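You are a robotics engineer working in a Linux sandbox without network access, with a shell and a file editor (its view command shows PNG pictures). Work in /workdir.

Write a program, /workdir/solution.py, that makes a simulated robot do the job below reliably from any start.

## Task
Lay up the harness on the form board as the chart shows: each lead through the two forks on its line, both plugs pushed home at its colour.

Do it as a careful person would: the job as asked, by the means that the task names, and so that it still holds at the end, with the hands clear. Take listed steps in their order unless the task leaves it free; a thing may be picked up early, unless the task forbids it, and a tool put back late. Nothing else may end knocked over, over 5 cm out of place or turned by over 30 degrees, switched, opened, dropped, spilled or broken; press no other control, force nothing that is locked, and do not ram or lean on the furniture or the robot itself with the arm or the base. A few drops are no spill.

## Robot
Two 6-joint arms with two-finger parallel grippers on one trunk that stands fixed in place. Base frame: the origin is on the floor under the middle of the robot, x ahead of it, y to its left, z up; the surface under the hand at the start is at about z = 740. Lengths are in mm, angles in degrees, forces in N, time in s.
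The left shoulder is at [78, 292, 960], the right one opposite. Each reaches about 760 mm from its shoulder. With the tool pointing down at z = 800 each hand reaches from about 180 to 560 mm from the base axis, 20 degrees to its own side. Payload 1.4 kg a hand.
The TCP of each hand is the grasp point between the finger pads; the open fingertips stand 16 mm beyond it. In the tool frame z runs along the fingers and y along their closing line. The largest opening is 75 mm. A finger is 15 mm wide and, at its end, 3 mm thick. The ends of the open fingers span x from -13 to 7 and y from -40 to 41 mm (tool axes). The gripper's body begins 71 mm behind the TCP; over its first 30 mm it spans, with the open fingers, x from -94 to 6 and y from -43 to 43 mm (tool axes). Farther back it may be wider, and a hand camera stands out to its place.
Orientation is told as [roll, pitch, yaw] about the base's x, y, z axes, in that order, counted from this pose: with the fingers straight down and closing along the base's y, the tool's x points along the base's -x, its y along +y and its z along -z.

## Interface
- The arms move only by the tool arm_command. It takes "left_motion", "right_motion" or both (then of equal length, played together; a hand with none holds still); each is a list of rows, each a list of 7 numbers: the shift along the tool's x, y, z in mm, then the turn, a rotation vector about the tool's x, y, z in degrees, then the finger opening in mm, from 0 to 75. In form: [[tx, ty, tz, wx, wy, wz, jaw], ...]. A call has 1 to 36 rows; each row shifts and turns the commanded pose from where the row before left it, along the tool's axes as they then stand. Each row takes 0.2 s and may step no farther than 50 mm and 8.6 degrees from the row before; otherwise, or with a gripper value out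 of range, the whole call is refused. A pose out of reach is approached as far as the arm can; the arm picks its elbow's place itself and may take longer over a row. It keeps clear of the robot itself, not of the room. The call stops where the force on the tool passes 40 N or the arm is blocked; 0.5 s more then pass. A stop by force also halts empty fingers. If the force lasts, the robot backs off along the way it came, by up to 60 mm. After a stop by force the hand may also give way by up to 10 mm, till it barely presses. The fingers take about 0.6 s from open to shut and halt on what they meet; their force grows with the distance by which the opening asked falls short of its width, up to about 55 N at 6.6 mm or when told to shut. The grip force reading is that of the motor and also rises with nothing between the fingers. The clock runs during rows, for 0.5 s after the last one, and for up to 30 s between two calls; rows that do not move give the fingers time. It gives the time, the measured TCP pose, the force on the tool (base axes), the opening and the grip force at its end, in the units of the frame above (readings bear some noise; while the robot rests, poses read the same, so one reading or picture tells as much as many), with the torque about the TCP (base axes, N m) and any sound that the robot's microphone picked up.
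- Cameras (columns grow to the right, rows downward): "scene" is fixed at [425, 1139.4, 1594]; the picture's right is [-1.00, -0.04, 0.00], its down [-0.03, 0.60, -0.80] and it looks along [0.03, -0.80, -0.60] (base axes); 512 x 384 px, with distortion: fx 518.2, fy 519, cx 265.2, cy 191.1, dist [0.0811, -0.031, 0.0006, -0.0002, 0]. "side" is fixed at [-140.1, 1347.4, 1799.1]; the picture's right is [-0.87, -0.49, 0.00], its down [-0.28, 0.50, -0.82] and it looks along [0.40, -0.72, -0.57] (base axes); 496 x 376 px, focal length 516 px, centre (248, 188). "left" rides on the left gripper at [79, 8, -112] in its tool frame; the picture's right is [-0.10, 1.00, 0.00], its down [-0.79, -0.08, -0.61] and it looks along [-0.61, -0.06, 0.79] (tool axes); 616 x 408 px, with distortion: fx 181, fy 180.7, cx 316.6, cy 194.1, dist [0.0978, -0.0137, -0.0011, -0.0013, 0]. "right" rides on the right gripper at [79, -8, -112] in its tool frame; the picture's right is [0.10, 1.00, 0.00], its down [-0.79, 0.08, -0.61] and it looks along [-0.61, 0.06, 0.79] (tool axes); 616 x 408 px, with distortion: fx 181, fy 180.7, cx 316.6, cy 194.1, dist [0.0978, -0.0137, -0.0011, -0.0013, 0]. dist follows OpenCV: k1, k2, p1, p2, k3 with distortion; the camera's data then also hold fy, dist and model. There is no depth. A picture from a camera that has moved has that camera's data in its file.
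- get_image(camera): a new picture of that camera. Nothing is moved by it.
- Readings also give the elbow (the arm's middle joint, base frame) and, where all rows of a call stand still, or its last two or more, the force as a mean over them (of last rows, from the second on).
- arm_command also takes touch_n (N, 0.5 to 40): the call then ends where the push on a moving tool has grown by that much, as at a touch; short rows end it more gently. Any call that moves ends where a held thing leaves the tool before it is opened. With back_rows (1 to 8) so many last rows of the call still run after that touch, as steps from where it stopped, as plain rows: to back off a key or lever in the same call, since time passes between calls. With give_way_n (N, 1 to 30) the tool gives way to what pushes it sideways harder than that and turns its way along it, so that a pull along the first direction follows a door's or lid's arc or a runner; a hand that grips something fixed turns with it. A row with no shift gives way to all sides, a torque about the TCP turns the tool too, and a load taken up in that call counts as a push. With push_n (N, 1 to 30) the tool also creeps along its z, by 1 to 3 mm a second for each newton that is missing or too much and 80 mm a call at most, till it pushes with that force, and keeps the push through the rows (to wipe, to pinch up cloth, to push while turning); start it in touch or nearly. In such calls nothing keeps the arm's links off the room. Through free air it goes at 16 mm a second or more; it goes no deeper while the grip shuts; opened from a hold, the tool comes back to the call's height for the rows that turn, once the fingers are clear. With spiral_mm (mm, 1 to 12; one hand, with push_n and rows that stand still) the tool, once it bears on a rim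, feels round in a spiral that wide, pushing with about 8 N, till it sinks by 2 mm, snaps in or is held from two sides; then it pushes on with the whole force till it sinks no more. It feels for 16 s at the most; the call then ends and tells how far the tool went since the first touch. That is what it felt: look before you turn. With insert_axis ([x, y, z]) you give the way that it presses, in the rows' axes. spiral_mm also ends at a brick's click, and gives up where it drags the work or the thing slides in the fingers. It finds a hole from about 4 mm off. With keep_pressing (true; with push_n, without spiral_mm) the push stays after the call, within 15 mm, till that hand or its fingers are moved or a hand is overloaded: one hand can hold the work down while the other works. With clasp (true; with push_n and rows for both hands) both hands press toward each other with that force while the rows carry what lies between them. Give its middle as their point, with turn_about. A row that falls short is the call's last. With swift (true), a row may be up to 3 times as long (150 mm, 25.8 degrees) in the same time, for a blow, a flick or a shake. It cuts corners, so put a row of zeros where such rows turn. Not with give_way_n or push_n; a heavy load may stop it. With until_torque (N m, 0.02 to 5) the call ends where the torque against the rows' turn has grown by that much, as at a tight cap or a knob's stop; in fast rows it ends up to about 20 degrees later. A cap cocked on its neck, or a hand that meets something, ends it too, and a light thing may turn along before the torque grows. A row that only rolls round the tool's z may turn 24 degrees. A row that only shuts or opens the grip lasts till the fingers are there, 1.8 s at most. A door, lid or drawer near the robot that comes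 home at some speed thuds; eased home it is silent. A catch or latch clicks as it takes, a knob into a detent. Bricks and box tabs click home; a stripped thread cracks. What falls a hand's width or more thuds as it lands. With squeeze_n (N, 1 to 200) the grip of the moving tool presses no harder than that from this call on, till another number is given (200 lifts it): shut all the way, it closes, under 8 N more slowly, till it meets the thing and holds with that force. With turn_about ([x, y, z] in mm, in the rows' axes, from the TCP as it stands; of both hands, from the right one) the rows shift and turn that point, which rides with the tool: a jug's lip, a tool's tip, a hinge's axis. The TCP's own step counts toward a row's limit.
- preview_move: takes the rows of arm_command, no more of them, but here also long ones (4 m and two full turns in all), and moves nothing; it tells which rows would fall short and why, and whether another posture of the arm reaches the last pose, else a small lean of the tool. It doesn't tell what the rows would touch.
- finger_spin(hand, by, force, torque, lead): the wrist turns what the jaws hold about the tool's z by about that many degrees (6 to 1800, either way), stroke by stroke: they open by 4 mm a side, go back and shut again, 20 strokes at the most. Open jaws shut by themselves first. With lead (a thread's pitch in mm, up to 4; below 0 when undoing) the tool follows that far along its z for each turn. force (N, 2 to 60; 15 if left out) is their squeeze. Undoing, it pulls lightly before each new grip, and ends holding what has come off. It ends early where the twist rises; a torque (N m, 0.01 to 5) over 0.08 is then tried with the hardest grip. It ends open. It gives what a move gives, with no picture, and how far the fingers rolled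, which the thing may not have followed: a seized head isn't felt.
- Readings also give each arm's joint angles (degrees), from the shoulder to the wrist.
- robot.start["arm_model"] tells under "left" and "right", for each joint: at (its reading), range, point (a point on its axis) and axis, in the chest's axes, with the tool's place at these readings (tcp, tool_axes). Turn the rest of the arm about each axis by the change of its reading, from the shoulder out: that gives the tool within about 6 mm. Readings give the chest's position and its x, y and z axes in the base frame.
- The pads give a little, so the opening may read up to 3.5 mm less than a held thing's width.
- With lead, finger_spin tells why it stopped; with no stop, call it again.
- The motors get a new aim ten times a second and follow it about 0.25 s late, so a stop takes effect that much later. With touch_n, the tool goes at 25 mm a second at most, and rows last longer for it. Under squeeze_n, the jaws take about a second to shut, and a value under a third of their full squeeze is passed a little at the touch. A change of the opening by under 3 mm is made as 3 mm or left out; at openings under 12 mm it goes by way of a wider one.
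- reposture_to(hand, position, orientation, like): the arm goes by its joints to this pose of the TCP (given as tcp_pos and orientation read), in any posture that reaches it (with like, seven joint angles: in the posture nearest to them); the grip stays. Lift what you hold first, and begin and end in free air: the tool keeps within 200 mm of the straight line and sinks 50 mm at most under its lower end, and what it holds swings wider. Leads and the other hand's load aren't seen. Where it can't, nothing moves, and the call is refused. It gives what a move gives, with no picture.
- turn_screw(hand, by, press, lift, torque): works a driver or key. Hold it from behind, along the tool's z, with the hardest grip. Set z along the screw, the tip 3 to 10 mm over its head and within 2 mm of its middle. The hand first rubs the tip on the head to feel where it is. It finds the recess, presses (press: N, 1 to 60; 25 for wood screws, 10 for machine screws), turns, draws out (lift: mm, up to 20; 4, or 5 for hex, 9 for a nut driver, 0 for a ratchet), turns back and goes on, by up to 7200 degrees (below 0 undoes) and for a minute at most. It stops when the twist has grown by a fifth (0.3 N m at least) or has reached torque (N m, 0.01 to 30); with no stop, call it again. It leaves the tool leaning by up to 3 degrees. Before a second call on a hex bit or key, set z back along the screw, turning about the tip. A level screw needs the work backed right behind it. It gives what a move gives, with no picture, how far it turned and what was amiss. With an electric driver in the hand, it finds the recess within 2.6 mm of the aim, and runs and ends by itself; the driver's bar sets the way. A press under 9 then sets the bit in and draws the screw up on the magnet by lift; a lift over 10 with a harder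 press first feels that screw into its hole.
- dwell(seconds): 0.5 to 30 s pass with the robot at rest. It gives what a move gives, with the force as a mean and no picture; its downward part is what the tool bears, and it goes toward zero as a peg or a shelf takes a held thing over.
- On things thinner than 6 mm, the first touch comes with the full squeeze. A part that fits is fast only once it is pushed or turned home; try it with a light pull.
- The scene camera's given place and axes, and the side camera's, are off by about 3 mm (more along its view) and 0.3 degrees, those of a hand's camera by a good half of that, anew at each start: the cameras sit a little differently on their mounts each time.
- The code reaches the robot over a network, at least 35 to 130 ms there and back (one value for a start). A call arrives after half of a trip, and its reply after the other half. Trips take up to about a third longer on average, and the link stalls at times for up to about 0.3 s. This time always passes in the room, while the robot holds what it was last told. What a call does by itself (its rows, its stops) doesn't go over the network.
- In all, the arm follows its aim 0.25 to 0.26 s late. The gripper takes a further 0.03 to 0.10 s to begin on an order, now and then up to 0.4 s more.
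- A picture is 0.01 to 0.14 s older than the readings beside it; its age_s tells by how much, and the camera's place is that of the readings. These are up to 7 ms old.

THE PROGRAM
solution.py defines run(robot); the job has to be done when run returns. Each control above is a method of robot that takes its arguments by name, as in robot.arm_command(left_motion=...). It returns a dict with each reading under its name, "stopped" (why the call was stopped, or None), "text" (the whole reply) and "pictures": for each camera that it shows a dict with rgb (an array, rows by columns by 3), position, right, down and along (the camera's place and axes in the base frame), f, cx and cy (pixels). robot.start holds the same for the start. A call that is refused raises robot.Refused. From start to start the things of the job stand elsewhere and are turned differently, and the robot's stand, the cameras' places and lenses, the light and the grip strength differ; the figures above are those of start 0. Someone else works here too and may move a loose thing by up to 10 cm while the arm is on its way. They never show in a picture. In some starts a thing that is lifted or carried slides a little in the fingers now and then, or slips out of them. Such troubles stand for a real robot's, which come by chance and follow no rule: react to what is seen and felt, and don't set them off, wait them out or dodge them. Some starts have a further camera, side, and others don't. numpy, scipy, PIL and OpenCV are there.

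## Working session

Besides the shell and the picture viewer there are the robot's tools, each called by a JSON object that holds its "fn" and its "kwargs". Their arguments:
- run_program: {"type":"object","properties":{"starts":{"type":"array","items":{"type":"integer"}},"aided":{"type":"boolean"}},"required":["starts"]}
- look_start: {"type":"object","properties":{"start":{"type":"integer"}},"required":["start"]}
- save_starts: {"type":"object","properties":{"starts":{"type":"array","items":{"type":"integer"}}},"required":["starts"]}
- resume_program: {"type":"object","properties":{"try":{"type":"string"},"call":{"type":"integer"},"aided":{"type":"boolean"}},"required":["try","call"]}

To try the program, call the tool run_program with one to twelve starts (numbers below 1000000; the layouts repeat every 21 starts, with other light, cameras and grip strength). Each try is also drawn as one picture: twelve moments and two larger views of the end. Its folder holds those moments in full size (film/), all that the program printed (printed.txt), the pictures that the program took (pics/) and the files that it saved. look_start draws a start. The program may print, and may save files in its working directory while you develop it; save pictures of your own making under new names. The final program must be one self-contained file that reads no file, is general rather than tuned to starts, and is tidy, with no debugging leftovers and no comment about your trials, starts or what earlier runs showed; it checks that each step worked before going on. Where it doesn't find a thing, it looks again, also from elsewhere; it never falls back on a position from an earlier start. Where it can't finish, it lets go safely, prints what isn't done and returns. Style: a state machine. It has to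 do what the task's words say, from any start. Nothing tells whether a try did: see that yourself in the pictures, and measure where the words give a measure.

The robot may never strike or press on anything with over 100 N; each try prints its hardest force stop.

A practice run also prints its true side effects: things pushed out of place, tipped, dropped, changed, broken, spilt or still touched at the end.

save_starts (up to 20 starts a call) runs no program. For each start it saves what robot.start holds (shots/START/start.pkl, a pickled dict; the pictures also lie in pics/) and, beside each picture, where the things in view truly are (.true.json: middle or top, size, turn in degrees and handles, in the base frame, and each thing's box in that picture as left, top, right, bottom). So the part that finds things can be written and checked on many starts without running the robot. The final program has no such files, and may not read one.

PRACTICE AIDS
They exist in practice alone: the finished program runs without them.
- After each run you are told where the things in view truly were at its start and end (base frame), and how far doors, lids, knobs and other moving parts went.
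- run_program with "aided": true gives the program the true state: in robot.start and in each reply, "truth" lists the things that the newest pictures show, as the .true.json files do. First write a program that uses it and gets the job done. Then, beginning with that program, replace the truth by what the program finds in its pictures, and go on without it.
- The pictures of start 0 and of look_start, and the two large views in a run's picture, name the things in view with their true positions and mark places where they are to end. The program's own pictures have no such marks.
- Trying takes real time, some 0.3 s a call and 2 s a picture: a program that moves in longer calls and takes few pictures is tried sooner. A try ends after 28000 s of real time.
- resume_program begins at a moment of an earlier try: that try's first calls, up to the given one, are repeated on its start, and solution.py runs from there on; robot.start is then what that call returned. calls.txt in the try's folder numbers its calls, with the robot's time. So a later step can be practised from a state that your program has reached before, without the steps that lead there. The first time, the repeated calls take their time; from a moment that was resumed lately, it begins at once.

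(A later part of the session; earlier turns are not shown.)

```bash
cd /workdir && cat src/c_view.py src/d_arm.py
```

```text
# ---------------------------------------------------------------- pictures

def sample(image, points):
    """Bilinear values of an image at pixel positions of any shape (..., 2)."""
    flat = np.asarray(points, np.float32).reshape(-1, 2)
    count = len(flat)
    grid = np.resize(flat, (count // 1000 + 1, 1000, 2)) if count else np.zeros((1, 1, 2), np.float32)
    values = cv2.remap(image, grid, None, cv2.INTER_LINEAR, borderMode=cv2.BORDER_REPLICATE)
    return values.reshape(-1, *image.shape[2:])[:count].reshape(*np.shape(points)[:-1], *image.shape[2:])


def best_peaks(response, offsets, floor, spread):
    """For each row the strongest peak near offset 0: its offset, and whether there is one."""
    mid, before, after = response[:, 1:-1], response[:, :-2], response[:, 2:]
    worth = np.where((mid >= before) & (mid > after) & (mid > np.reshape(floor, (-1, 1))), mid, 0)
    worth = worth * np.exp(-0.5 * (offsets[1:-1] / spread) ** 2)
    i, rows = worth.argmax(1), np.arange(len(worth))
    b, m, a = before[rows, i], mid[rows, i], after[rows, i]
    fine = 0.5 * (b - a) / np.minimum(b - 2 * m + a, -1e-9)
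    return offsets[i + 1] + np.clip(fine, -1, 1) * (offsets[1] - offsets[0]), worth[rows, i] > 0


def robust_step(residuals, state, centre, weights, scale):
    """One Gauss-Newton step on residuals(state), drawn towards centre; gives the new state and its covariance."""
    r = residuals(state)
    jac = np.stack([(residuals(state + 0.01 * e) - r) / 0.01 for e in np.eye(len(state))], 1)
    w = 4 / (1 + (r / scale) ** 2) ** 2
    covariance = np.linalg.inv(jac.T @ (jac * w[:, None]) + np.diag(weights))
    return state - covariance @ (jac.T @ (w * r) + weights * (state - centre)), covariance


class View:
    """A picture with its camera. The camera's pose (x right, y down, z along) is refined against the board."""

    def __init__(self, picture, white=None):
        u, _, vt = np.linalg.svd(np.array([picture["right"], picture["down"], picture["along"]], float).T)
        self.camera = pose(picture["position"], u @ vt)
        self.focal = np.array([picture["f"], picture.get("fy", picture["f"])], float)
        self.centre = np.array([picture["cx"], picture["cy"]], float)
        self.dist = np.asarray(picture.get("dist", np.zeros(5)), float)
        rgb = np.asarray(picture["rgb"], np.float32)
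        self.size = np.array(rgb.shape[1::-1])
        if white is None:
            least = rgb.min(2)
            white = np.median(rgb[least >= np.percentile(least, 97)], 0)
        self.white = white
        self.raw, self.rgb = rgb, rgb / np.asarray(white, np.float32)
        r, g, b = self.rgb.transpose(2, 0, 1)
        self.maps = {"red": np.maximum(0, r - g - 0.25 * np.maximum(g - b, 0)) / 0.6,
                     "green": np.maximum(0, g - r - 0.4 * np.maximum(b - g, 0)) / 0.35,
                     "blue": np.maximum(0, b - g - 0.08) / 0.4,
                     "yellow": np.maximum(0, np.minimum(r, g) - b) / 0.65,
                     "white": self.rgb.min(2), "grey": self.rgb.mean(2)}
        self.blocked = np.zeros(rgb.shape[:2], bool)
        self.purities = {}

    def purity(self, colour):
        """From 0 to 1, how surely each pixel has a lead's colour, be it lit or shaded."""
        if colour not in self.purities:
            r, g, b = self.rgb.transpose(2, 0, 1)
            lead, low, high = {"red": (r - np.maximum(g, b) - 2 * np.maximum(g - b - 0.05, 0), 0.2, 0.45),
                               "green": (g - np.maximum(r, b), 0.1, 0.3),
                               "blue": (b - np.maximum(r, g), 0.27, 0.42),
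                               "yellow": (np.minimum(r, g) - b - np.abs(r - 1.1 * g), 0.15, 0.4)}[colour]
            self.purities[colour] = np.clip((lead / (self.rgb.max(2) + 0.06) - low) / (high - low), 0, 1)
        return self.purities[colour]

    def project(self, points, camera=None):
        camera = self.camera if camera is None else camera
        q = (np.asarray(points, float) - camera[:3, 3]) @ camera[:3, :3]
        depth = np.maximum(q[..., 2], 1e-3)
        x, y = np.clip(q[..., 0] / depth, -3, 3), np.clip(q[..., 1] / depth, -3, 3)
        k1, k2, p1, p2, k3 = self.dist
        r2 = x * x + y * y
        radial = 1 + r2 * (k1 + r2 * (k2 + r2 * k3))
        uv = np.stack([x * radial + 2 * p1 * x * y + p2 * (r2 + 2 * x * x),
                       y * radial + p1 * (r2 + 2 * y * y) + 2 * p2 * x * y], -1) * self.focal + self.centre
        corner = np.sum((self.size / 2 / self.focal) ** 2)
        return np.where(((q[..., 2] < 5) | (r2 > 1.2 * corner))[..., None], -1e3, uv)

    def rays(self, pixels):
        matrix = np.array([[self.focal[0], 0, self.centre[0]], [0, self.focal[1], self.centre[1]], [0, 0, 1]])
        xy = cv2.undistortPoints(np.asarray(pixels, float).reshape(-1, 1, 2), matrix, self.dist)[:, 0]
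        return np.c_[xy, np.ones(len(xy))] @ self.camera[:3, :3].T

    def open_at(self, pixels, border=3):
        """Whether pixels lie in the picture and clear of the robot."""
        inside = np.all((pixels > border) & (pixels < self.size - 1 - border), -1)
        u, v = np.moveaxis(np.clip(np.round(pixels), 0, self.size - 1).astype(int), -1, 0)
        return inside & ~self.blocked[v, u]

    def block_gripper(self):
        """Marks the hand's own dark fingers and body in a hand camera's picture."""
        zone = np.zeros(self.blocked.shape, np.uint8)
        outline = np.array([(-62, -32), (62, -32), (168, 70), (100, 215), (-100, 215), (-168, 70)])
        cv2.fillPoly(zone, [np.round(outline * self.focal / 181 + self.centre).astype(np.int32)], 1)
        smooth = cv2.blur(self.rgb, (3, 3))
        dark = (smooth.max(2) < 0.36) & (np.ptp(smooth, axis=2) < 0.06)
        self.fingers = cv2.morphologyEx(zone & dark, cv2.MORPH_OPEN, np.ones((3, 3), np.uint8)) > 0
        self.blocked = cv2.dilate(self.fingers.astype(np.uint8), np.ones((5, 5), np.uint8)) > 0

    # ---- the board

    def match_board(self, camera, span, covered=()):
        """Looks across each visible mark for its line or edge. The camera is given in the board's frame."""
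        uv = self.project(MARK_POINT, camera)
        along = unit(self.project(MARK_POINT + MARK_ALONG, camera) - uv)
        normal = along[:, ::-1] * (-1, 1)
        scale = np.sum((self.project(MARK_POINT + MARK_SIDE, camera) - uv) * normal, 1)
        normal, scale = normal * np.sign(scale)[:, None], np.abs(scale)
        sight = camera[:3, 3] - MARK_POINT
        use = self.open_at(uv) & (scale > 0.12) & (scale < 20)
        use &= ~ray_hits_boxes(MARK_POINT, sight, HOUSINGS + [[1.0], [-1.0]], 1)
        use &= ~((MARK_KIND == "hole") & ((sight[:, 1] * MARK_POINT[:, 1] > 0) | (scale < 0.7)))
        use &= ~((MARK_KIND == "foot") & (scale < 0.6))
        use &= ~(np.isin(MARK_COLOUR, covered) & (MARK_KIND == "line"))
        index = np.flatnonzero(use)
        offsets = np.arange(-span - 4, span + 4.01, 0.5)
        points = uv[index, None] + offsets[:, None] * normal[index, None]
        profiles = np.zeros(points.shape[:2], np.float32)
        for colour in set(MARK_COLOUR[index]):
            rows = MARK_COLOUR[index] == colour
            profiles[rows] = sample(self.maps[colour], points[rows])
        is_line = MARK_KIND[index] == "line"
        inner = offsets[7:-7]
        sigma = np.where(is_line, np.clip(1.3 * scale[index], 0.75, 3), 1.0)[:, None, None]
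        s = (offsets[None, None] - inner[None, :, None]) / sigma
        kernel = np.where(is_line[:, None, None], 0.2 * (1 - s * s), 0.5 * s) * np.exp(-0.5 * s * s) / sigma
        response = np.einsum("nij,nj->ni", kernel - kernel.mean(2, keepdims=True), profiles)
        floor = np.where(is_line, 0.05, np.where(np.isin(MARK_KIND[index], ("hole", "foot")), 0.1, 0.22))
        found, ok = best_peaks(response, inner, floor, 0.8 * span)
        return index[ok], (uv[index] + found[:, None] * normal[index])[ok], normal[index][ok], len(index)

    def coarse_turn(self, frame, mount, extent):
        """The turn of the camera's carrier that lays the board's coloured marks best on their colours."""
        coloured = np.isin(MARK_COLOUR, COLOURS)
        points = (MARK_POINT + 3 * MARK_SIDE * (MARK_KIND == "label")[:, None])[coloured]
        layer = np.array([COLOURS.index(c) for c in MARK_COLOUR[coloured]])
        distance = np.stack([cv2.distanceTransform((self.maps[c] < 0.35).astype(np.uint8), cv2.DIST_L2, 3)
                             for c in COLOURS])
        best = np.zeros(3)
        for stride, count in ((2.0, int(np.ceil(extent / 2))), (1.0, 1)):
            near = np.exp(-0.5 * (np.minimum(distance, 99) / (2.5 * stride)) ** 2)
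            scores = []
            for cell in itertools.product(range(-count, count + 1), repeat=3):
                angles = best + stride * np.array(cell)
                uv = self.project(points, nudged(frame, np.r_[0, 0, 0, angles]) @ mount)
                seen = self.open_at(uv, 0)
                u, v = np.round(uv[seen]).astype(int).T
                scores.append((near[layer[seen], v, u].sum() + 0.5 * np.sum(~seen) - 0.05 * angles @ angles, *angles))
            best = np.array(max(scores)[1:])
        return best

    def fit_board(self, frame, mount, spread, start=np.zeros(6), spans=(9, 7, 5, 3, 2.5, 2.5), covered=()):
        """Refines frame (in the board's frame), which carries the camera at mount.

        Gives the step found, its covariance, and the counts of marks that fit and that should show."""
        state, weights = np.array(start, float), 1 / np.asarray(spread, float) ** 2
        covariance, fitting, shown = np.diag(1 / weights), 0, 0
        for span in spans:
            index, found, normal, shown = self.match_board(nudged(frame, state) @ mount, span, covered)
            if len(index) < 12:
                return state, covariance, 0, shown

            def residuals(x):
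                return np.sum((self.project(MARK_POINT[index], nudged(frame, x) @ mount) - found) * normal, 1)

            for _ in range(3):
                state, covariance = robust_step(residuals, state, 0, weights, span / 2.5)
            fitting = int(np.sum(np.abs(residuals(state)) < 0.7))
        return state, covariance, fitting, shown

    # ---- plugs

    def plug_outline(self, plug):
        """Points of the plug (its own frame) on its outline, their pixels and the outward normals there."""
        boxes, eye = plug_boxes(), apply(inv(plug), self.camera[:3, 3])
        points, along, outward = [], [], []
        for low, high in boxes:
            middle, half = (low + high) / 2, (high - low) / 2
            for k, si, sj in itertools.product(range(3), (-1, 1), (-1, 1)):
                ni, nj, way = si * np.eye(3)[k - 1], sj * np.eye(3)[k - 2], np.eye(3)[k]
                edge = middle + (ni + nj) * half
                if ((eye - edge) @ ni > 0) != ((eye - edge) @ nj > 0):
                    for t in np.linspace(1.5 - half[k], half[k] - 1.5, int(half[k] * 0.7) + 1):
                        points.append(edge + t * way - 0.25 * (ni + nj))
                        along.append(way)
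                        outward.append(ni + nj)
        points, along, outward = np.array(points), np.array(along), np.array(outward)
        across = unit(np.cross(along, eye - points))
        across *= np.sign(np.sum(across * outward, 1))[:, None]
        boot = np.array([[(-4.5, -BODY_HALF[1] - 14, -4.5), (4.5, -BODY_HALF[1], 4.5)]])
        free = np.ones(len(points), bool)
        for gap in (0.8, 2.0):
            free &= ~ray_hits_boxes(eye, points + gap * across - eye, np.vstack([boxes, boot]))
        points, along, across = points[free], along[free], across[free]
        uv = self.project(apply(plug, points))
        normal = unit(self.project(apply(plug, points + along)) - uv)[:, ::-1] * (-1, 1)
        normal *= np.sign(np.sum((self.project(apply(plug, points + across)) - uv) * normal, 1))[:, None]
        return points, uv, normal

    def match_plug(self, plug, colour, span):
        """Looks across the plug's outline for the edge of its colour."""
        points, uv, normal = self.plug_outline(plug)
        inside = np.all((uv > 3) & (uv < self.size - 4), 1)
        points, uv, normal = points[inside], uv[inside], normal[inside]
        offsets = np.arange(-span - 3, span + 3.01, 0.5)
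        profiles = sample(self.purity(colour), uv[:, None] + offsets[:, None] * normal[:, None])
        s = offsets[None] - offsets[5:-5, None]
        found, ok = best_peaks(profiles @ (-0.5 * s * np.exp(-0.5 * s * s)).T, offsets[5:-5], 0.35, 0.8 * span)
        edge = uv + found[:, None] * normal
        close = np.arange(-2.5, 2.51, 0.25)
        for _ in range(2):
            colours = sample(self.rgb, edge[:, None] + close[:, None] * normal[:, None])
            own, other = colours[:, :3].mean(1), colours[:, -3:].mean(1)
            share = np.einsum("nij,nj->ni", colours - other[:, None], own - other) / (norm(own - other)[:, None] ** 2 + 1e-6)
            edge = edge + np.clip((np.clip(share, -0.1, 1.1).mean(1) - 0.5) * 5.25, -1, 1)[:, None] * normal
        return points[ok], edge[ok], normal[ok], len(points)


def fit_plug(views, colour, guess, spread, spans=(8, 6, 4, 3, 2, 2)):
    """Refines a plug's pose by its outline. views: pairs of a view and the pose of guess's frame in it.

    Gives the pose, the covariance of the step to it, and the share of the outline that fits."""
    state, weights = np.zeros(6), 1 / np.asarray(spread, float) ** 2
    covariance, share = np.diag(1 / weights), 0.0
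    for span in spans:
        matches = [view.match_plug(frame @ nudged(guess, state), colour, span) for view, frame in views]
        if sum(len(m[0]) for m in matches) < 8:
            return guess, covariance, 0.0

        def residuals(x):
            plug = nudged(guess, x)
            return np.concatenate([np.sum((view.project(apply(frame @ plug, m[0])) - m[1]) * m[2], 1)
                                   for (view, frame), m in zip(views, matches)])

        for _ in range(3):
            state, covariance = robust_step(residuals, state, 0, weights, span / 2.2)
        share = np.sum(np.abs(residuals(state)) < 0.8) / max(sum(m[3] for m in matches), 20)
    return nudged(guess, state), covariance, share


# ---------------------------------------------------------------- the arms

CAMERA_MOUNT = {"left": pose((79.2, 8.1, -112.3), turn((-28.46, -31.37, 91.75))),
                "right": pose((78.6, -8.0, -112.5), turn((-30.59, -27.72, 81.12)))}
JOINT_STIFFNESS = np.array([80.0, 80.0, 80.0, 10.0, 10.0, 10.0])
JOINT_PLAY = np.array([0.35, 1.0, 0.5, 0.5, 0.5, 0.5])


class PoseError:
    """Gaussian-process estimate of the step from a hand's read pose to its true one, learnt from board sightings."""

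    def __init__(self, chain):
        self.chain, self.sightings, self.weights = chain, [], None

    def describe(self, read, moment):
        q = self.chain.solve(read)[0]
        jac = self.chain.jacobian(q)
        basis = np.zeros((6, 21))
        basis[3:, :6] = 2.0 * jac[3:]
        basis[:, 6:12] = 0.3 * jac
        basis[:3, 12:15], basis[3:, 15:18] = 4.0 * np.eye(3), 0.4 * np.eye(3)
        basis[:3, 18:] = 1.5 * read[:3, :3]
        place = np.r_[read[:3, 3], 150 * read[:3, 0], 250 * read[:3, 2]]
        return basis, place, moment

    @staticmethod
    def kernel(first, second):
        (basis_a, place_a, time_a), (basis_b, place_b, time_b) = (map(np.array, zip(*s)) for s in (first, second))
        far = norm(place_a[:, None] - place_b[None])
        smooth = np.exp(-0.5 * (far / 250) ** 2)
        local = np.exp(-far / 60 - np.abs(time_a[:, None] - time_b[None]) / 12)
        return (basis_a.reshape(-1, 21) @ basis_b.reshape(-1, 21).T
                + np.kron(smooth, np.diag([4, 4, 4, 0.5, 0.5, 0.5])) + np.kron(local, np.diag([1, 1, 1, 0.1, 0.1, 0.1])))

    def add(self, read, moment, step, covariance):
        self.sightings.append((self.describe(read, moment), step, covariance))
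        if len(self.sightings) > 36:
            places = np.array([s[0][1] for s in self.sightings])
            gaps = norm(places[:, None] - places[None]) + 1e6 * np.tri(len(places))
            del self.sightings[int(gaps[:-6].min(1).argmin())]
        self.known = [s[0] for s in self.sightings]
        gram = self.kernel(self.known, self.known)
        for i, (_, _, noise) in enumerate(self.sightings):
            gram[6 * i:6 * i + 6, 6 * i:6 * i + 6] += noise + 1e-4 * np.eye(6)
        self.inverse = np.linalg.inv(gram)
        self.weights = self.inverse @ np.concatenate([s[1] for s in self.sightings])

    def predict(self, read, moment, with_spread=False):
        here = [self.describe(read, moment)]
        if self.weights is None:
            step, covariance = np.zeros(6), self.kernel(here, here)
        else:
            link = self.kernel(here, self.known)
            step = link @ self.weights
            covariance = self.kernel(here, here) - link @ self.inverse @ link.T if with_spread else None
        return (step, np.sqrt(np.abs(np.diag(covariance)))) if with_spread else step


class Arm:
    """One arm: what it reads, what it was last told, and where its tool truly is."""

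    def __init__(self, side, start):
        joints = start["arm_model"][side]["point"]
        base = np.array(start["chest position"]) + [joints[0][0], joints[0][1], joints[1][2]]
        self.side, self.mount = side, CAMERA_MOUNT[side]
        self.chain = Chain(base, 1 if side == "right" else -1)
        self.error = PoseError(self.chain)
        self.take(start)
        self.command, self.jaw = self.read, self.width

    def take(self, reply):
        angles = Rotation.from_euler("xyz", reply[self.side + "_orientation"], degrees=True)
        self.read = pose(reply[self.side + "_tcp_pos"], angles.as_matrix() @ DOWN)
        self.q = np.delete(reply[self.side + "_joint angles"], 2)
        self.force = np.array(reply[self.side + "_contact_force"])
        self.width, self.time = reply[self.side + "_gripper_width"], reply["time"]

    @property
    def tool(self):
        return nudged(self.read, self.error.predict(self.read, self.time))

    def as_read(self, tool):
        """The pose that the arm reads when its tool truly stands at the given one."""
        return nudged(tool, -self.error.predict(tool, self.time))

    def path_to(self, goal, start=None, stride=30.0):
        """Commands from the present one to goal: along a straight line, or by the joints where that is out of reach."""
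        start = self.command if start is None else start
        step = step_between(start, goal)
        count = int(max(norm(step[:3]) / stride, norm(step[3:]) / min(6.5, stride / 4))) + 1
        path = [nudged(start, step * (i + 1) / count) for i in range(count)]
        if all(self.chain.margin(p) > 0.5 for p in path[:-1]):
            return path
        q0, q1 = self.chain.solve(start)[0], self.chain.solve(goal)[0]
        count = int(max(1.3 * count, np.abs(q1 - q0).max() / min(5, stride / 5))) + 1
        return [self.chain.forward(q0 + (q1 - q0) * (i + 1) / count) for i in range(count)]


class Rig:
    """The robot's two arms and its cameras."""

    def __init__(self, robot):
        self.robot, self.reply = robot, robot.start
        self.left, self.right = self.arms = [Arm(side, robot.start) for side in ("left", "right")]
        self.board = None
        self.whites = {}
        self.covered = []

    def play(self, paths, **options):
        """Sends each arm its list of commanded poses; tells whether all rows ran."""
        length = max(len(p) for p in paths.values())
        paths = {arm: path + path[-1:] * (length - len(path)) for arm, path in paths.items()}
        for first in range(0, length, 36):
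            motions = {}
            for arm, path in paths.items():
                rows = motions[arm.side + "_motion"] = []
                for goal in path[first:first + 36]:
                    step = inv(arm.command) @ goal
                    rows.append([*step[:3, 3].tolist(), *turn_of(step[:3, :3]).tolist(), float(arm.jaw)])
                    arm.command = goal
            self.reply = self.robot.arm_command(**motions, **options)
            for arm in self.arms:
                arm.take(self.reply)
            if self.reply["stopped"] or "out of reach" in self.reply["text"]:
                for arm in paths:
                    arm.command = arm.read
                return False
        return True

    def move(self, arm, *tools, stride=30.0):
        path = []
        for tool in tools:
            path += arm.path_to(arm.as_read(tool), path[-1] if path else None, stride)
        return self.play({arm: path + path[-1:]})

    def look(self, arm):
        """A picture from a hand, its camera placed by the board where that shows."""
        view = View(self.robot.get_image(camera=arm.side)["pictures"][arm.side], self.whites.get(arm.side))
        view.block_gripper()
        read = arm.read = view.camera @ inv(arm.mount)
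        step, spread = arm.error.predict(read, arm.time, True)
        frame = inv(self.board) @ nudged(read, step)
        spread = 2 * spread + [1, 1, 1, 0.3, 0.3, 0.3]
        start = np.zeros(6)
        if spread[3:].max() > 2.5:
            start[3:] = view.coarse_turn(frame, arm.mount, min(8, 1.5 * spread[3:].max()))
        state, covariance, fitting, shown = view.fit_board(frame, arm.mount, spread, start, covered=self.covered)
        view.placed = fitting >= 25 and fitting > 0.5 * shown
        view.counts = fitting, shown
        if view.placed:
            tool = self.board @ nudged(frame, state)
            arm.error.add(read, arm.time, step_between(read, tool), covariance)
            view.tool = tool
        else:
            view.tool = nudged(read, step)
        view.camera = view.tool @ arm.mount
        return view
```

```bash
cd /workdir && cat dev/exp.py dev/e3.py dev/lib.py dev/mk.sh dev/mont.py
```

```text
import pickle,time
np.set_printoptions(precision=2,suppress=True,linewidth=200)
class Spy:
    def __init__(s,robot): s.robot=robot; s.start=robot.start; s.Refused=robot.Refused; s.log=[]; s.truth=robot.start.get('truth'); s.n=0
    def __getattr__(s,name):
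        f=getattr(s.robot,name)
        def g(**kw):
            r=f(**kw); s.n+=1
            if r.get('truth'): s.truth=r['truth']
            s.log.append((name,kw,{k:v for k,v in r.items() if k!='pictures'}))
            if name!='get_image' and name!='preview_move':
                ex=[l for l in r['text'].split('\n') if l.split(':')[0] not in r and 'joints allow' not in l]
                if r['stopped'] or ex or 'sound' in r: print('   #',s.n,r['stopped'],ex,r.get('sound'))
            return r
        return g
    def dump(s): pickle.dump(s.log,open('log.pkl','wb'))
    def plug(s,col,near):
        T=s.truth['things'] if isinstance(s.truth,dict) else s.truth
        T=[t for t in T if t['name']==col+' plug']
        return min(T,key=lambda t:norm(np.array(t['centre'])-near)) if T else None
def tplug(t):
    R=turn(t['yaw']*Z); return pose(np.array(t['centre'])+[0,0,.5]-2*R[:,1],R)
def grip(tilt=0,roll=0,flip=False,back=2.0,up=8.0):
    """tool pose in the plug frame; camera on nose side unless flip"""
    R=np.array([[0,1,0],[1,0,0],[0,0,-1.]]).T
    if flip: R=turn(180*Z)@R
    R=turn(roll*Y)@turn(tilt*X)@R
    return pose(R@[back,0,-up],R)
def st(arm,tag=''):
    print(tag,arm.side[0],'tool',arm.tool[:3,3],'dq',arm.chain.solve(arm.command)[0]-arm.q,'F',arm.force,'w',arm.width,'t',arm.time)
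def servo(rig,arm,goal,point=np.zeros(3),tol=0.5,n=6,verbose=True):
    """joint-space integrator with dither"""
    qc=arm.chain.solve(arm.command)[0]
    for k in range(n):
        qg=arm.chain.solve(arm.as_read(goal))[0]; q=arm.chain.solve(arm.read)[0]
        qc=qg if k==0 else qc+0.8*(qg-q)
        path=[arm.chain.forward(qc+a*JOINT_PLAY) for a in (2.0,-1.7,1.3,-1.0,0.7,-0.35,0)]
        rig.play({arm:arm.path_to(path[0])+path[1:]})
        e=apply(arm.tool,point)-apply(goal,point)
        if verbose: print('  servo',k,e,step_between(goal,arm.tool)[3:],'q err',arm.chain.solve(arm.read)[0]-qg)
        if norm(e)<tol: break
def run(robot):
    robot=Spy(robot); rig=Rig(robot); rig.board=pose([530,50,752])
    try:
        a=rig.left; col='green'
        P=tplug(robot.plug(col,[396,160,747]))
        v=rig.look(a); print(v.counts)
        G=grip()
        rig.move(a,shifted(P@G,[0,0,110])); v=rig.look(a); print(v.counts)
        a.jaw=40
        rig.move(a,shifted(P@G,[0,0,35])); v=rig.look(a); print(v.counts)
        p,C,s=fit_plug([(v,np.eye(4))],col,P,[4,4,.3,.5,.5,6]); print('plug',step_between(P,p),s)
        servo(rig,a,shifted(p@G,[0,0,20]),tol=.3,n=6)
        v=rig.look(a); print(v.counts)
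        servo(rig,a,p@G,tol=.7,n=4)
        v=rig.look(a); print(v.counts,step_between(p@G,v.tool))
        a.jaw=0; rig.play({a:[a.command]*5}); st(a,'shut')
        v=rig.look(a); H=inv(v.tool)@p
        p2,C,s=fit_plug([(v,np.eye(4))],col,p,[4,4,.3,1,1,6]); print('plug',step_between(p,p2),s,robot.plug(col,p[:3,3])); H=inv(v.tool)@p2
        print('H',H)
        rig.move(a,shifted(a.tool,[0,0,90])); st(a)
        def inhand(tag):
            v=rig.look(a); p,C,s=fit_plug([(v,np.eye(4))],col,v.tool@H,[3,3,3,3,3,3]); t=robot.plug(col,p[:3,3])
            print(tag,v.counts,'inhand fit-pred',step_between(v.tool@H,p),'sd',np.sqrt(np.diag(C)),round(s,2),'pred centre',apply(v.tool@H,[0,2,0]),t and (t['centre'],t['yaw'],t['tilt']))
            return v
        inhand('up')
        S=rig.board@pose([-22,269.8-14,20])
        def at(d,dx=0,dz=0): return shifted(S,[dx,-12-d,dz])@inv(H)
        rig.move(a,shifted(at(25),[0,0,70])); inhand('over')
        rig.move(a,at(20),stride=15); inhand('front')
        nose=apply(H,[0,26,0])
        servo(rig,a,at(6),nose,tol=.2,n=5); v=inhand('aligned'); print(step_between(at(6),v.tool))
        servo(rig,a,at(3),nose,tol=.2,n=4); v=inhand('aligned'); print(step_between(at(3),v.tool))
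        print('CALL',robot.n)
        q0=a.chain.solve(a.command)[0]; J=a.chain.jacobian(a.q,apply(a.read,nose)); dq=np.linalg.solve(J,[0,1,0,0,0,0])
        fq=np.degrees((J[:3].T@Y)/np.radians(1)/1000/JOINT_STIFFNESS); print('dq/mm',dq,'dq/N',fq)
        for d,F in [(2,0),(4,1),(6,2),(8,3),(10,4),(12,6),(14,8),(15,10),(15,12),(15,15),(15,18),(15,22),(15,10),(15,0)]:
            rig.play({a:[a.chain.forward(q0+d*dq+F*fq)]*2}); st(a,f'{d} {F}'); v=inhand('   '); print('    rel',apply(v.tool,nose)-apply(S,[0,26,0]),step_between(at(0),v.tool)[3:])
        a.jaw=40; rig.play({a:[a.command]*4}); inhand('open')
        rig.move(a,shifted(a.tool,[0,0,80])); rig.look(a); print(robot.plug(col,S[:3,3]))
    finally: robot.dump()
import glob,pickle,json,sys
from PIL import Image
for f in sorted(glob.glob('/workdir/src/*.py')): exec(compile(open(f).read(),f,'exec'))
np.set_printoptions(precision=2,suppress=True,linewidth=190)
def load_pic(path):
    path=path.replace('.png','').replace('.json','')
    p=json.load(open(path+'.json')); p['rgb']=np.array(Image.open(path+'.png').convert('RGB')); return p
def save(img,name): Image.fromarray(img).save(name)
def crop_overlay(v,pts,centre,half=40,z=6,more=()):
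    c=np.round(centre).astype(int); im=cv2.copyMakeBorder(v.raw.astype(np.uint8),200,200,200,200,cv2.BORDER_CONSTANT)
    c=np.clip(c,-100,700)
    im=cv2.resize(im[c[1]+200-half:c[1]+200+half,c[0]+200-half:c[0]+200+half],None,fx=z,fy=z,interpolation=cv2.INTER_CUBIC)
    for P,col in ((pts,(255,0,255)),(more,(0,255,255))):
        for p in P: cv2.circle(im,tuple(int(x*16) for x in (p-c+half+.5)*z-.5),24,col,-1,cv2.LINE_AA,4)
    return im
def tile(ims,cols):
    ims=list(ims)+[np.zeros_like(ims[0])]*(-len(ims)%cols)
    return np.vstack([np.hstack(ims[k:k+cols]) for k in range(0,len(ims),cols)])
#!/bin/bash
cd /workdir; cat src/[a-d]*.py dev/exp.py "$@" > solution.py; python3 -m py_compile solution.py
import sys
from PIL import Image, ImageDraw
def mont(files,out,cols=2,scale=1.0,crop=None):
    ims=[]
    for f in files:
        im=Image.open(f).convert('RGB')
        if crop: im=im.crop(crop)
        im=im.resize((int(im.width*scale),int(im.height*scale)),Image.LANCZOS)
        ImageDraw.Draw(im).text((3,3),f.split('/')[-1],fill=(255,0,255)); ims.append(im)
    w=max(i.width for i in ims);h=max(i.height for i in ims)
    W=Image.new('RGB',(w*cols,h*((len(ims)+cols-1)//cols)))
    for j,im in enumerate(ims): W.paste(im,((j%cols)*w,(j//cols)*h))
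    W.save(out)
if __name__=='__main__':
    crop=None;a=sys.argv[1:]
    if a[0].startswith('crop='): crop=tuple(int(v) for v in a[0][5:].split(','));a=a[1:]
    mont(a[3:],a[0],int(a[1]),float(a[2]),crop)
```

```bash
cd /workdir && cat src/a_geom.py src/b_board.py; cat dev/util.py dev/avg.py; ls runs/005_start0 runs/005_start0/pics | head -80; cat runs/005_start0/calls.txt | head -80
```

```text
import itertools

import cv2
import numpy as np
from scipy.spatial.transform import Rotation

# ---------------------------------------------------------------- poses (4 x 4, mm and degrees)

X, Y, Z = np.eye(3)
DOWN = np.diag([-1.0, 1.0, -1.0])


def turn(vector):
    """Rotation matrix of a rotation vector in degrees."""
    return cv2.Rodrigues(np.radians(np.asarray(vector, float)))[0]


def turn_of(matrix):
    return np.degrees(Rotation.from_matrix(matrix).as_rotvec())


def pose(position=(0, 0, 0), rotation=np.eye(3)):
    out = np.eye(4)
    out[:3, :3], out[:3, 3] = rotation, position
    return out


def inv(t):
    return pose(-t[:3, :3].T @ t[:3, 3], t[:3, :3].T)


def apply(t, points):
    return np.asarray(points, float) @ t[:3, :3].T + t[:3, 3]


def shifted(t, shift):
    return pose(t[:3, 3] + shift, t[:3, :3])


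def nudged(t, step):
    """The pose shifted by step[:3] and turned about its own origin by step[3:], in outer axes."""
    return pose(t[:3, 3] + step[:3], turn(step[3:]) @ t[:3, :3])


def step_between(a, b):
    """The step that nudges a to b."""
    return np.r_[b[:3, 3] - a[:3, 3], turn_of(b[:3, :3] @ a[:3, :3].T)]


def norm(v):
    return np.linalg.norm(v, axis=-1)


def unit(v):
    v = np.asarray(v, float)
    return v / np.maximum(norm(v), 1e-9)[..., None]


def ray_hits_boxes(origins, directions, boxes, reach=np.inf):
    """Whether each ray meets one of the axis-parallel boxes (n, 2, 3) within reach times its direction."""
    d = np.where(np.abs(directions) < 1e-9, 1e-9, directions)[:, None]
    o = np.broadcast_to(origins, directions.shape)[:, None]
    t0, t1 = (boxes[None, :, 0] - o) / d, (boxes[None, :, 1] - o) / d
    enter, leave = np.minimum(t0, t1).max(2), np.maximum(t0, t1).min(2)
    return ((leave > np.maximum(enter, 0)) & (enter < reach)).any(1)


# ---------------------------------------------------------------- the arms' kinematics

JOINT_RANGE = np.array([[-148, 173], [-88, 118], [2, 175], [-88, 88], [2, 178], [-118, 118]], float)
SHOULDER_OUT, UPPER_ARM, FOREARM, WRIST = 20.0, 264.0, np.array([245.0, 0, 60.0]), 74.0
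HAND = np.array([-44.0, 0, -166.3])
FOREARM_LENGTH = float(norm(FOREARM))
FOREARM_ANGLE = float(np.degrees(np.arctan2(FOREARM[2], FOREARM[0])))
FULL_STRETCH = UPPER_ARM + FOREARM_LENGTH


class Chain:
    """Forward and inverse kinematics of one arm."""

    def __init__(self, base, mirror):
        self.base, self.mirror = np.asarray(base, float), mirror

    def frames(self, q):
        """Points and axes of the six joints, and the tool's pose."""
        m = self.mirror
        axes = (m * Z, Y, Y, Y, -m * X, -m * Z)
        links = (SHOULDER_OUT * X, UPPER_ARM * Z, FOREARM, -WRIST * Z, 0 * Z, HAND)
        p, r, points, directions = self.base, np.eye(3), [], []
        for axis, angle, link in zip(axes, q - np.array([0, 0, 90, 90, 90, 0]), links):
            points.append(p)
            directions.append(r @ axis)
            r = r @ turn(axis * angle)
            p = p + r @ link
        return np.array(points), np.array(directions), pose(p, r @ DOWN)

    def forward(self, q):
        return self.frames(q)[2]

    def jacobian(self, q, point=None):
        """Motion of a point on the tool (mm) and the tool's turn (degrees) for a degree of each joint."""
        points, axes, tool = self.frames(q)
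        point = tool[:3, 3] if point is None else point
        return np.hstack([np.radians(np.cross(axes, point - points)), axes]).T

    def solve(self, tool):
        """Joint angles for a pose, and how far the wrist stands from the shoulder."""
        r = tool[:3, :3] @ DOWN
        wrist = tool[:3, 3] - r @ HAND - self.base
        heading = np.degrees(np.arctan2(wrist[1], wrist[0]))
        back = turn(-heading * Z)
        m = back @ r
        pitch, side, roll = np.degrees([np.arctan2(m[0, 2], m[2, 2]), -np.arcsin(np.clip(m[1, 2], -1, 1)),
                                        np.arctan2(m[1, 0], m[1, 1])])
        w = back @ wrist + turn(pitch * Y) @ (WRIST * Z) - SHOULDER_OUT * X
        stretch = np.hypot(w[0], w[2])
        cosine = (stretch ** 2 - UPPER_ARM ** 2 - FOREARM_LENGTH ** 2) / (2 * UPPER_ARM * FOREARM_LENGTH)
        bend = np.arccos(np.clip(cosine, -1, 1))
        lead = np.arctan2(FOREARM_LENGTH * np.sin(bend), UPPER_ARM + FOREARM_LENGTH * np.cos(bend))
        q2, q3 = np.degrees(np.arctan2(w[0], w[2]) - lead), np.degrees(bend) + FOREARM_ANGLE
        return np.array([self.mirror * heading, q2, q3, pitch + 180 - q2 - q3,
                         90 - self.mirror * side, -self.mirror * roll]), stretch

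    def margin(self, tool):
        """How well a pose lies in reach: the least of stretch (mm) and joint travel (degrees) to spare."""
        q, stretch = self.solve(tool)
        return min(FULL_STRETCH - stretch, np.min(q - JOINT_RANGE[:, 0]), np.min(JOINT_RANGE[:, 1] - q))


# ---------------------------------------------------------------- the form board and the plugs
# Board frame: origin in the middle of the board's top, y along it towards the socket strip.

COLOURS = ("red", "green", "blue", "yellow")
BOARD_HALF = np.array([104.8, 329.6])
BOARD_THICKNESS = 12.0
HOUSING_HEIGHT, HOUSING_DEPTH, HOUSING_HALF_WIDTH, STRIP_HALF_WIDTH = 38.0, 34.0, 20.0, 88.0
HOLE_HEIGHT, HOLE_HALF = 20.0, (7.3, 4.7)
FORKS = np.array([[0.0, 120.0], [40.0, -20.0], [-40.0, -20.0]])
# For each line: its socket in the strip, its second fork, its single socket, and its offset in the forks.
LINES = {"red": ((22, 269.8), 1, (78, -170.2), 5.0), "blue": ((-66, 269.8), 1, (28, -280.2), 1.6),
         "yellow": ((66, 269.8), 2, (-26, -260.2), -1.7), "green": ((-22, 269.8), 2, (-78, -150.2), -5.3)}
HOUSINGS = np.array([[(-STRIP_HALF_WIDTH, 269.8, 0), (STRIP_HALF_WIDTH, 269.8 + HOUSING_DEPTH, HOUSING_HEIGHT)]]
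                    + [[(x - HOUSING_HALF_WIDTH, y - HOUSING_DEPTH, 0), (x + HOUSING_HALF_WIDTH, y, HOUSING_HEIGHT)]
                       for _, _, (x, y), _ in LINES.values()])

# Plug frame: origin in the middle of the body, y towards the nose, z through the broad face.
BODY_HALF, NOSE_HALF = np.array([10.0, 14.0, 7.5]), np.array([7.0, 6.0, 4.5])


def plug_boxes():
    nose = np.array([0, BODY_HALF[1] + NOSE_HALF[1], 0])
    return np.array([[-BODY_HALF, BODY_HALF], [nose - NOSE_HALF, nose + NOSE_HALF]])


def board_marks():
    """Points on the board's lines and edges: place, way along, way to the marked side, kind, colour."""
    marks = []

    def stroke(a, b, side, kind, colour, count, margin):
        a, b = np.asarray(a, float), np.asarray(b, float)
        for t in np.linspace(margin, 1 - margin, count):
            marks.append((a + (b - a) * t, unit(b - a), side, kind, colour))

    def rectangle(middle, u, v, inward, kind, colour, counts, margin=0.2):
        for a, b, count in ((u, v, counts[0]), (-u, v, counts[0]), (v, u, counts[1]), (-v, u, counts[1])):
            stroke(middle + a - b, middle + a + b, -inward * unit(a), kind, colour, count, margin)

    rectangle(0 * Z, BOARD_HALF[0] * X, BOARD_HALF[1] * Y, 1, "rim", "white", (60, 24), 0.02)
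    for colour, (a, fork, b, offset) in LINES.items():
        line = [a, (a[0], a[1] - 36), FORKS[0] + (offset, 0), FORKS[fork] + (0.9 * offset, 0), (b[0], b[1] + 36), b]
        for i, (count, margin) in enumerate(((4, 0.15), (10, 0.22), (10, 0.18), (12, 0.15), (4, 0.15))):
            stroke([*line[i], 0], [*line[i + 1], 0], X, "line", colour, count, margin)
        for (x, y), way in ((a, 1), (b, -1)):
            rectangle(np.array([x, y + 11.2 * way, HOUSING_HEIGHT + 0.3]), 13.05 * X, 9.1 * Y, 1, "label", colour, (5, 7))
            rectangle(np.array([x, y, HOLE_HEIGHT]), HOLE_HALF[0] * X, HOLE_HALF[1] * Z, -1, "hole", "grey", (3, 3))
    for fork, angle in itertools.product(FORKS, np.arange(16) * 22.5 + 11):
        out = turn(angle * Z) @ X
        marks.append((np.r_[fork, 0.8] + 16 * out, np.cross(Z, out), out, "foot", "white"))
    return [np.array(column) for column in zip(*marks)]


MARK_POINT, MARK_ALONG, MARK_SIDE, MARK_KIND, MARK_COLOUR = board_marks()


import numpy as np, cv2, pickle, json
from PIL import Image
def cam_of(p):
    R=np.array([p['right'],p['down'],p['along']],float)
    u,s,vt=np.linalg.svd(R); R=u@vt
    return dict(R=R,t=np.array(p['position'],float),f=p['f'],fy=p.get('fy',p['f']),cx=p['cx'],cy=p['cy'],dist=np.array(p.get('dist',[0]*5),float))
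def project(c,P):
    P=np.asarray(P,float)
    q=(P-c['t'])@c['R'].T
    z=np.maximum(q[...,2],1e-6)
    x=q[...,0]/z;y=q[...,1]/z
    k1,k2,p1,p2,k3=c['dist']
    r2=x*x+y*y
    rad=1+k1*r2+k2*r2**2+k3*r2**3
    xd=x*rad+2*p1*x*y+p2*(r2+2*x*x); yd=y*rad+p1*(r2+2*y*y)+2*p2*x*y
    out=np.stack([c['f']*xd+c['cx'],c['fy']*yd+c['cy']],-1)
    out[(q[...,2]<1)|(r2>5)]=-1e4
    return out
def ortho(img,c,z,x0,x1,y0,y1,s=1.0):
    # rows: x from x1 (top) to x0; cols: y from y1 (left) to y0
    xs=np.arange(x1,x0,-1/s); ys=np.arange(y1,y0,-1/s)
    X,Y=np.meshgrid(xs,ys,indexing='ij')
    uv=project(c,np.stack([X,Y,np.full_like(X,z)],-1)).astype(np.float32)
    return cv2.remap(img,uv[...,0],uv[...,1],cv2.INTER_CUBIC)
def load_pic(path):
    path=path.replace('.png','').replace('.json','')
    p=json.load(open(path+'.json')); p['rgb']=np.array(Image.open(path+'.png').convert('RGB')); return p
def save(img,name): Image.fromarray(img).save(name)
import sys; sys.path.insert(0,'dev')
from util import *
res=[]
def get(i,cam,z,dx,dy,s=2.2):
    d=pickle.load(open(f'shots/{i}/start.pkl','rb')); p=d['pictures'][cam]
    return ortho(p['rgb'],cam_of(p),z,528-130+dx,528+130+dx,-360+dy,360+dy,s)
ref=cv2.cvtColor(get(8,'scene',752,0,-3,1),cv2.COLOR_RGB2GRAY).astype(np.float32)
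acc={z:[] for z in (752,790)}
for i in range(20):
  for cam in ('scene','side'):
    d=pickle.load(open(f'shots/{i}/start.pkl','rb')); p=d['pictures'][cam]
    big=cv2.cvtColor(ortho(p['rgb'],cam_of(p),752,528-170,528+170,-560,560,1),cv2.COLOR_RGB2GRAY).astype(np.float32)
    m=cv2.matchTemplate(big,ref,cv2.TM_CCOEFF_NORMED); _,v,_,l=cv2.minMaxLoc(m)
    dx=40-l[1]; dy=200-l[0]
    print(i,cam,dx,dy,round(v,2),end=' | ')
    if v>.75:
        for z in acc: acc[z].append(get(i,cam,z,dx,dy))
  print()
out=[]
for z in acc:
    a=np.median(acc[z],0).astype(np.uint8).copy()
    for y in range(-350,351,50): cv2.putText(a,str(y),(int((360-y)*2.2),12),0,.4,(255,0,255)); cv2.line(a,(int((360-y)*2.2),0),(int((360-y)*2.2),25),(255,0,255))
    out.append(a)
save(np.vstack(out),'tmp/o.png')
runs/005_start0:
calls.txt
film
film.png
log.pkl
pics
printed.txt
solution.py

runs/005_start0/pics:
000_left.json
000_left.png
000_right.json
000_right.png
000_scene.json
000_scene.png
000_side.json
000_side.png
001_left.json
001_left.png
003_left.json
003_left.png
006_left.json
006_left.png
015_left.json
015_left.png
021_left.json
021_left.png
023_left.json
023_left.png
026_left.json
026_left.png
028_left.json
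028_left.png
030_left.json
030_left.png
038_left.json
038_left.png
044_left.json
044_left.png
047_left.json
047_left.png
049_left.json
049_left.png
051_left.json
051_left.png
053_left.json
053_left.png
056_left.json
056_left.png
058_left.json
058_left.png
060_left.json
060_left.png
062_left.json
062_left.png
065_left.json
065_left.png
067_left.json
067_left.png
069_left.json
069_left.png
071_left.json
071_left.png
1 0.1 s get_image
2 4.2 s arm_command
3 4.3 s get_image
4 5.8 s arm_command
5 5.9 s get_image
6 8.2 s arm_command
7 10.2 s arm_command
8 12.3 s arm_command
9 14.3 s arm_command
10 16.3 s arm_command
11 18.3 s arm_command
12 18.4 s get_image
13 20.7 s arm_command
14 22.1 s arm_command
15 24.3 s arm_command
16 26.3 s arm_command
17 26.4 s get_image
18 28.3 s arm_command
19 28.4 s get_image
20 30.2 s arm_command
21 30.3 s get_image
22 32.5 s arm_command
23 32.6 s get_image
24 34.5 s arm_command
25 34.6 s get_image
26 36.8 s arm_command
27 38.8 s arm_command
28 40.8 s arm_command
29 42.8 s arm_command
30 44.9 s arm_command
31 45.0 s get_image
32 47.1 s arm_command
33 49.1 s arm_command
34 51.1 s arm_command
35 53.1 s arm_command
36 53.2 s get_image
37 54.4 s arm_command
38 54.5 s get_image
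39 55.6 s arm_command
40 55.8 s get_image
41 56.9 s arm_command
42 57.0 s get_image
43 58.2 s arm_command
44 58.3 s get_image
45 59.5 s arm_command
46 59.6 s get_image
47 60.7 s arm_command
48 60.8 s get_image
49 62.0 s arm_command
50 62.1 s get_image
51 63.2 s arm_command
52 63.3 s get_image
53 64.6 s arm_command
54 64.7 s get_image
55 65.8 s arm_command
56 66.1 s get_image
57 67.2 s arm_command
58 67.3 s get_image
59 68.5 s arm_command
60 68.6 s get_image
```

View /workdir/start0/pics/000_scene.png

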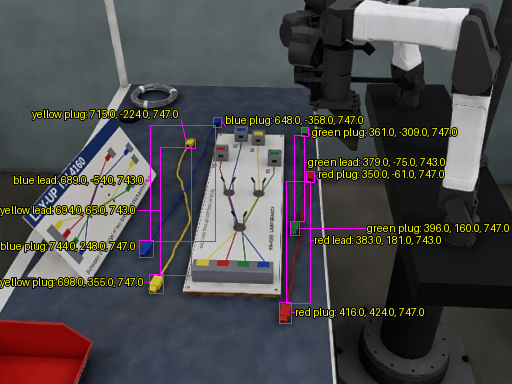

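View /workdir/runs/005_start0/film.png

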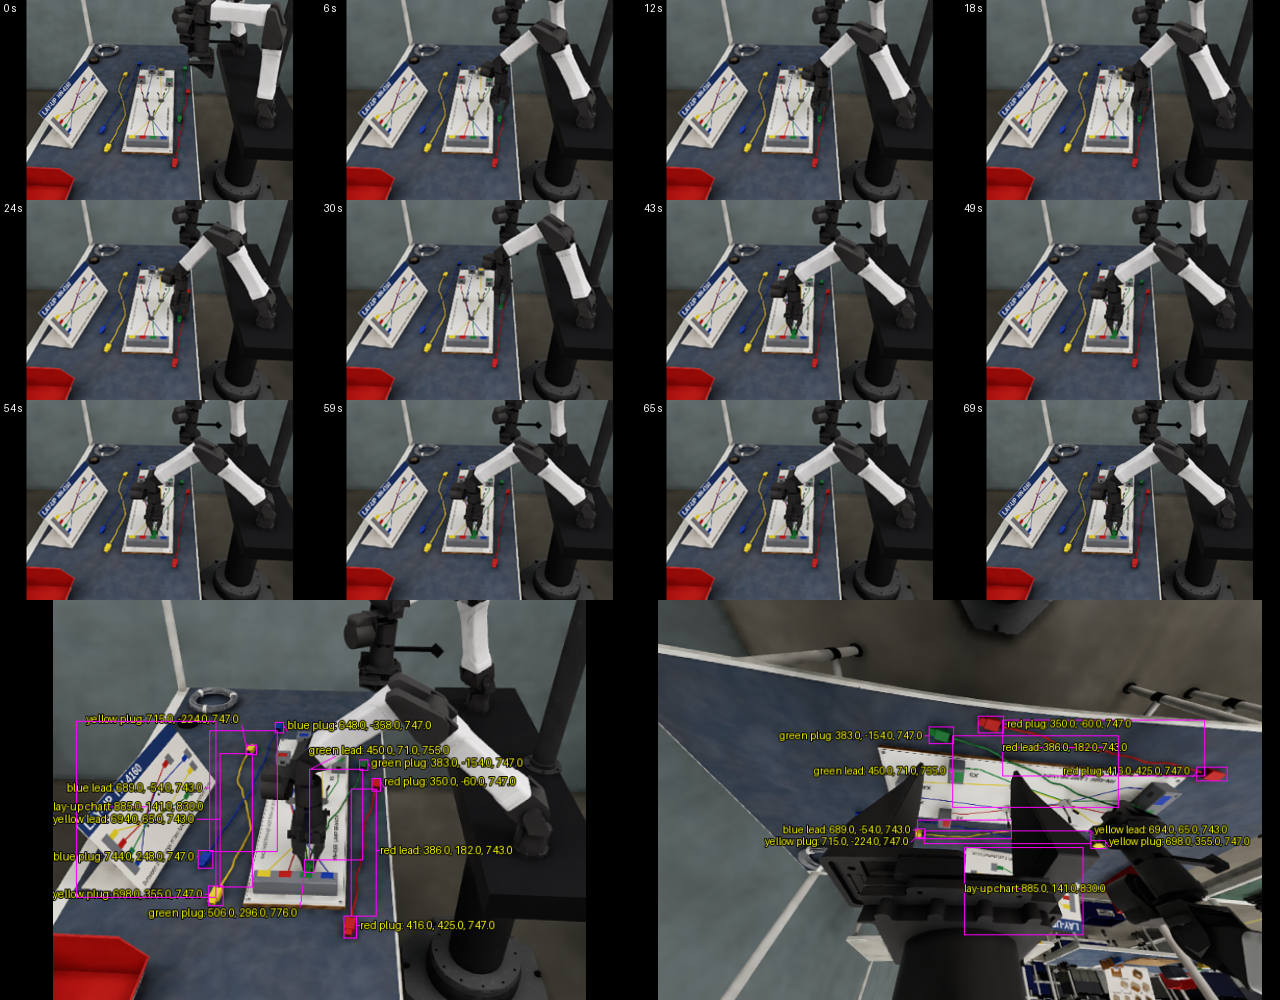

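```bash
cd /workdir && python3 dev/mont.py crop=216,110,416,290 tmp/m.png 3 2.2 runs/005_start0/pics/{015,021,023,026,038,071}_left.png; sed -n 1,45p runs/005_start0/printed.txt | cut -c1-220
```

```text
(190, 299)
(144, 157)
(198, 207)
plug [-0.75 -0.87  0.07  0.12 -0.04 -1.2 ] 0.7272727272727273
  servo 0 [-3.29  0.66 -2.83] [-0.02  0.25  0.11] q err [ 0.07  0.01  0.78 -0.55 -0.16  0.15]
  servo 1 [ 0.71 -1.17 -0.64] [0.18 0.14 0.11] q err [ 0.12  0.47 -0.65  0.41  0.06  0.19]
  servo 2 [0.5  0.09 0.73] [-0.15 -0.12 -0.28] q err [-0.08 -0.2   0.11 -0.07 -0.1  -0.39]
  servo 3 [-1.81  0.64 -1.48] [0.19 0.33 0.2 ] q err [ 0.03  0.19  0.09  0.12 -0.02  0.19]
  servo 4 [ 3.19 -0.97  2.2 ] [-0.18 -0.53 -0.07] q err [-0.07 -0.15 -0.4   0.02  0.08 -0.17]
  servo 5 [-1.32  0.98 -0.61] [-0.04  0.05  0.11] q err [-0.07 -0.16  0.44 -0.23 -0.08  0.  ]
(202, 229)
  servo 0 [ 1.85 -0.11  2.98] [-0.21 -0.32 -0.07] q err [-0.13 -0.44 -0.11  0.2  -0.05 -0.25]
   # 14 stopped in row 4 (left hand): the force on the tool passed its limit at 40 N (the readings are from after the stop); the commanded pose is now the measured one [] None
  servo 1 [ 0.99 -2.07  2.89] [-0.07  0.17 -0.18] q err [ 0.14 -0.06 -0.79  0.98 -0.16 -0.08]
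  servo 2 [ 1.92 -1.32  2.3 ] [-0.01 -0.45  0.04] q err [ 0.12 -0.21 -0.3   0.14  0.19  0.12]
  servo 3 [ 1.85 -1.38  2.  ] [ 0.09 -0.56  0.15] q err [ 0.19 -0.18 -0.24 -0.    0.33  0.3 ]
(198, 239) [ 0.59 -1.51  2.48  0.24 -0.65 -0.08]
shut l tool [393.03 159.27 758.19] dq [-0.36  0.84  0.99 -1.96 -0.33  0.15] F [-0.2 -0.1  5.5] w 19.2 t 28.3
plug [ 0.09  3.73  0.04 -0.16  0.06 -0.92] 0.49122807017543857 {'name': 'green plug', 'centre': [396.0, 167.0, 754.0], 'size': [20.0, 15.0, 48.0], 'yaw': -8.0, 'tilt': 97, 'foot_top_z': [744.0, 765.0]}
H [[-0.01  1.    0.01  1.9 ]
 [ 1.    0.01 -0.01  3.37]
 [-0.01  0.01 -1.   10.15]
 [ 0.    0.    0.    1.  ]]
 l tool [388.36 161.98 838.  ] dq [ 0.2  -1.03 -0.9   0.87  0.01  0.07] F [-0.1 -0.2 -0.7] w 19.2 t 30.2
up (206, 220) inhand fit-pred [-1.62  1.43  2.05  2.79  0.1  -1.69] sd [0.18 0.44 0.78 1.6  1.05 0.47] 0.64 pred centre [391.53 165.31 827.24] ([391.0, 170.0, 834.0], -8.0, 97)
over (201, 210) inhand fit-pred [-1.47  2.4   4.12  5.39 -3.29 -2.27] sd [0.17 0.57 0.98 1.6  1.22 0.49] 0.54 pred centre [502.01 260.23 841.1 ] ([501.0, 265.0, 849.0], -2.0, 97)
front (161, 171) inhand fit-pred [-1.6   2.56  4.71  4.13  0.13 -2.12] sd [0.14 0.41 0.76 1.54 1.02 0.4 ] 0.69 pred centre [508.54 272.11 779.47] ([507.0, 277.0, 787.0], -2.0, 97)
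  servo 0 [ 0.2  -1.96 -0.74] [ 0.14  0.13 -0.14] q err [ 0.3   0.3  -0.34  0.2   0.1   0.13]
  servo 1 [ 0.01  1.83 -2.24] [-0.27  0.24  0.07] q err [-0.35  0.35 -0.2   0.04 -0.3  -0.3 ]
  servo 2 [-6.36 -0.18 -1.95] [-0.15  0.64 -0.03] q err [ 0.04 -0.58  1.53 -0.34 -0.26 -0.02]
  servo 3 [1.01 0.46 3.91] [ 0.37 -0.46  0.07] q err [ 0.09 -0.5   0.06  0.05  0.42  0.14]
  servo 4 [-0.65  1.11 -3.62] [0.07 0.14 0.38] q err [-0.12  0.47  0.04 -0.36  0.04  0.23]
aligned (152, 166) inhand fit-pred [-1.53 -0.26  8.28  7.27  0.64 -1.39] sd [0.16 0.63 0.98 2.36 1.35 0.48] 0.51 pred centre [506.63 290.82 767.69] ([506.0, 295.0, 775.0], -1.0, 97)
[-1.33  0.95 -4.33  0.29  0.02  0.43]
  servo 0 [-3.06 -0.65 -3.44] [-0.03  0.4  -0.22] q err [ 0.11  0.04  0.77 -0.42 -0.1  -0.14]
  servo 1 [-2.41 -0.73 -0.86] [-0.13  0.29  0.18] q err [ 0.06 -0.11  0.37  0.02 -0.18  0.21]
  servo 2 [ 1.35 -0.73  1.86] [ 0.07 -0.29 -0.13] q err [ 0.11 -0.17 -0.14  0.04  0.1  -0.05]
  servo 3 [-0.28 -0.19 -2.83] [ 0.06  0.21 -0.04] q err [ 0.04  0.45 -0.13 -0.1   0.02 -0.02]
aligned (152, 166) inhand fit-pred [-1.65  3.07  4.43  2.61  1.01 -2.02] sd [0.15 0.5  0.78 2.62 1.12 0.58] 0.47 pred centre [506.81 291.52 768.6 ] ([506.0, 296.0, 776.0], -1.0, 97)
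[-1.17 -1.31 -3.4   0.17  0.13 -0.11]
CALL 36
dq/mm [-0.13 -0.03  0.05 -0.02 -0.   -0.13] dq/N [-0.32  0.02  0.03  0.18  1.01  0.  ]
2 0 l tool [504.39 288.18 778.81] dq [-0.49 -0.27 -0.65  0.37  0.13 -0.21] F [-0.1 -0.7 -0.1] w 19.1 t 54.4
    (154, 166) inhand fit-pred [-1.6   3.22  5.38  2.44  0.93 -1.8 ] sd [0.15 0.46 0.8  2.59 1.1  0.55] 0.45 pred centre [506.86 291.53 768.64] ([506.0, 296.0, 776.0], -1.0, 97)
    rel [ -1.09 -16.27  -3.3 ] [ 0.15  0.14 -0.12]
```

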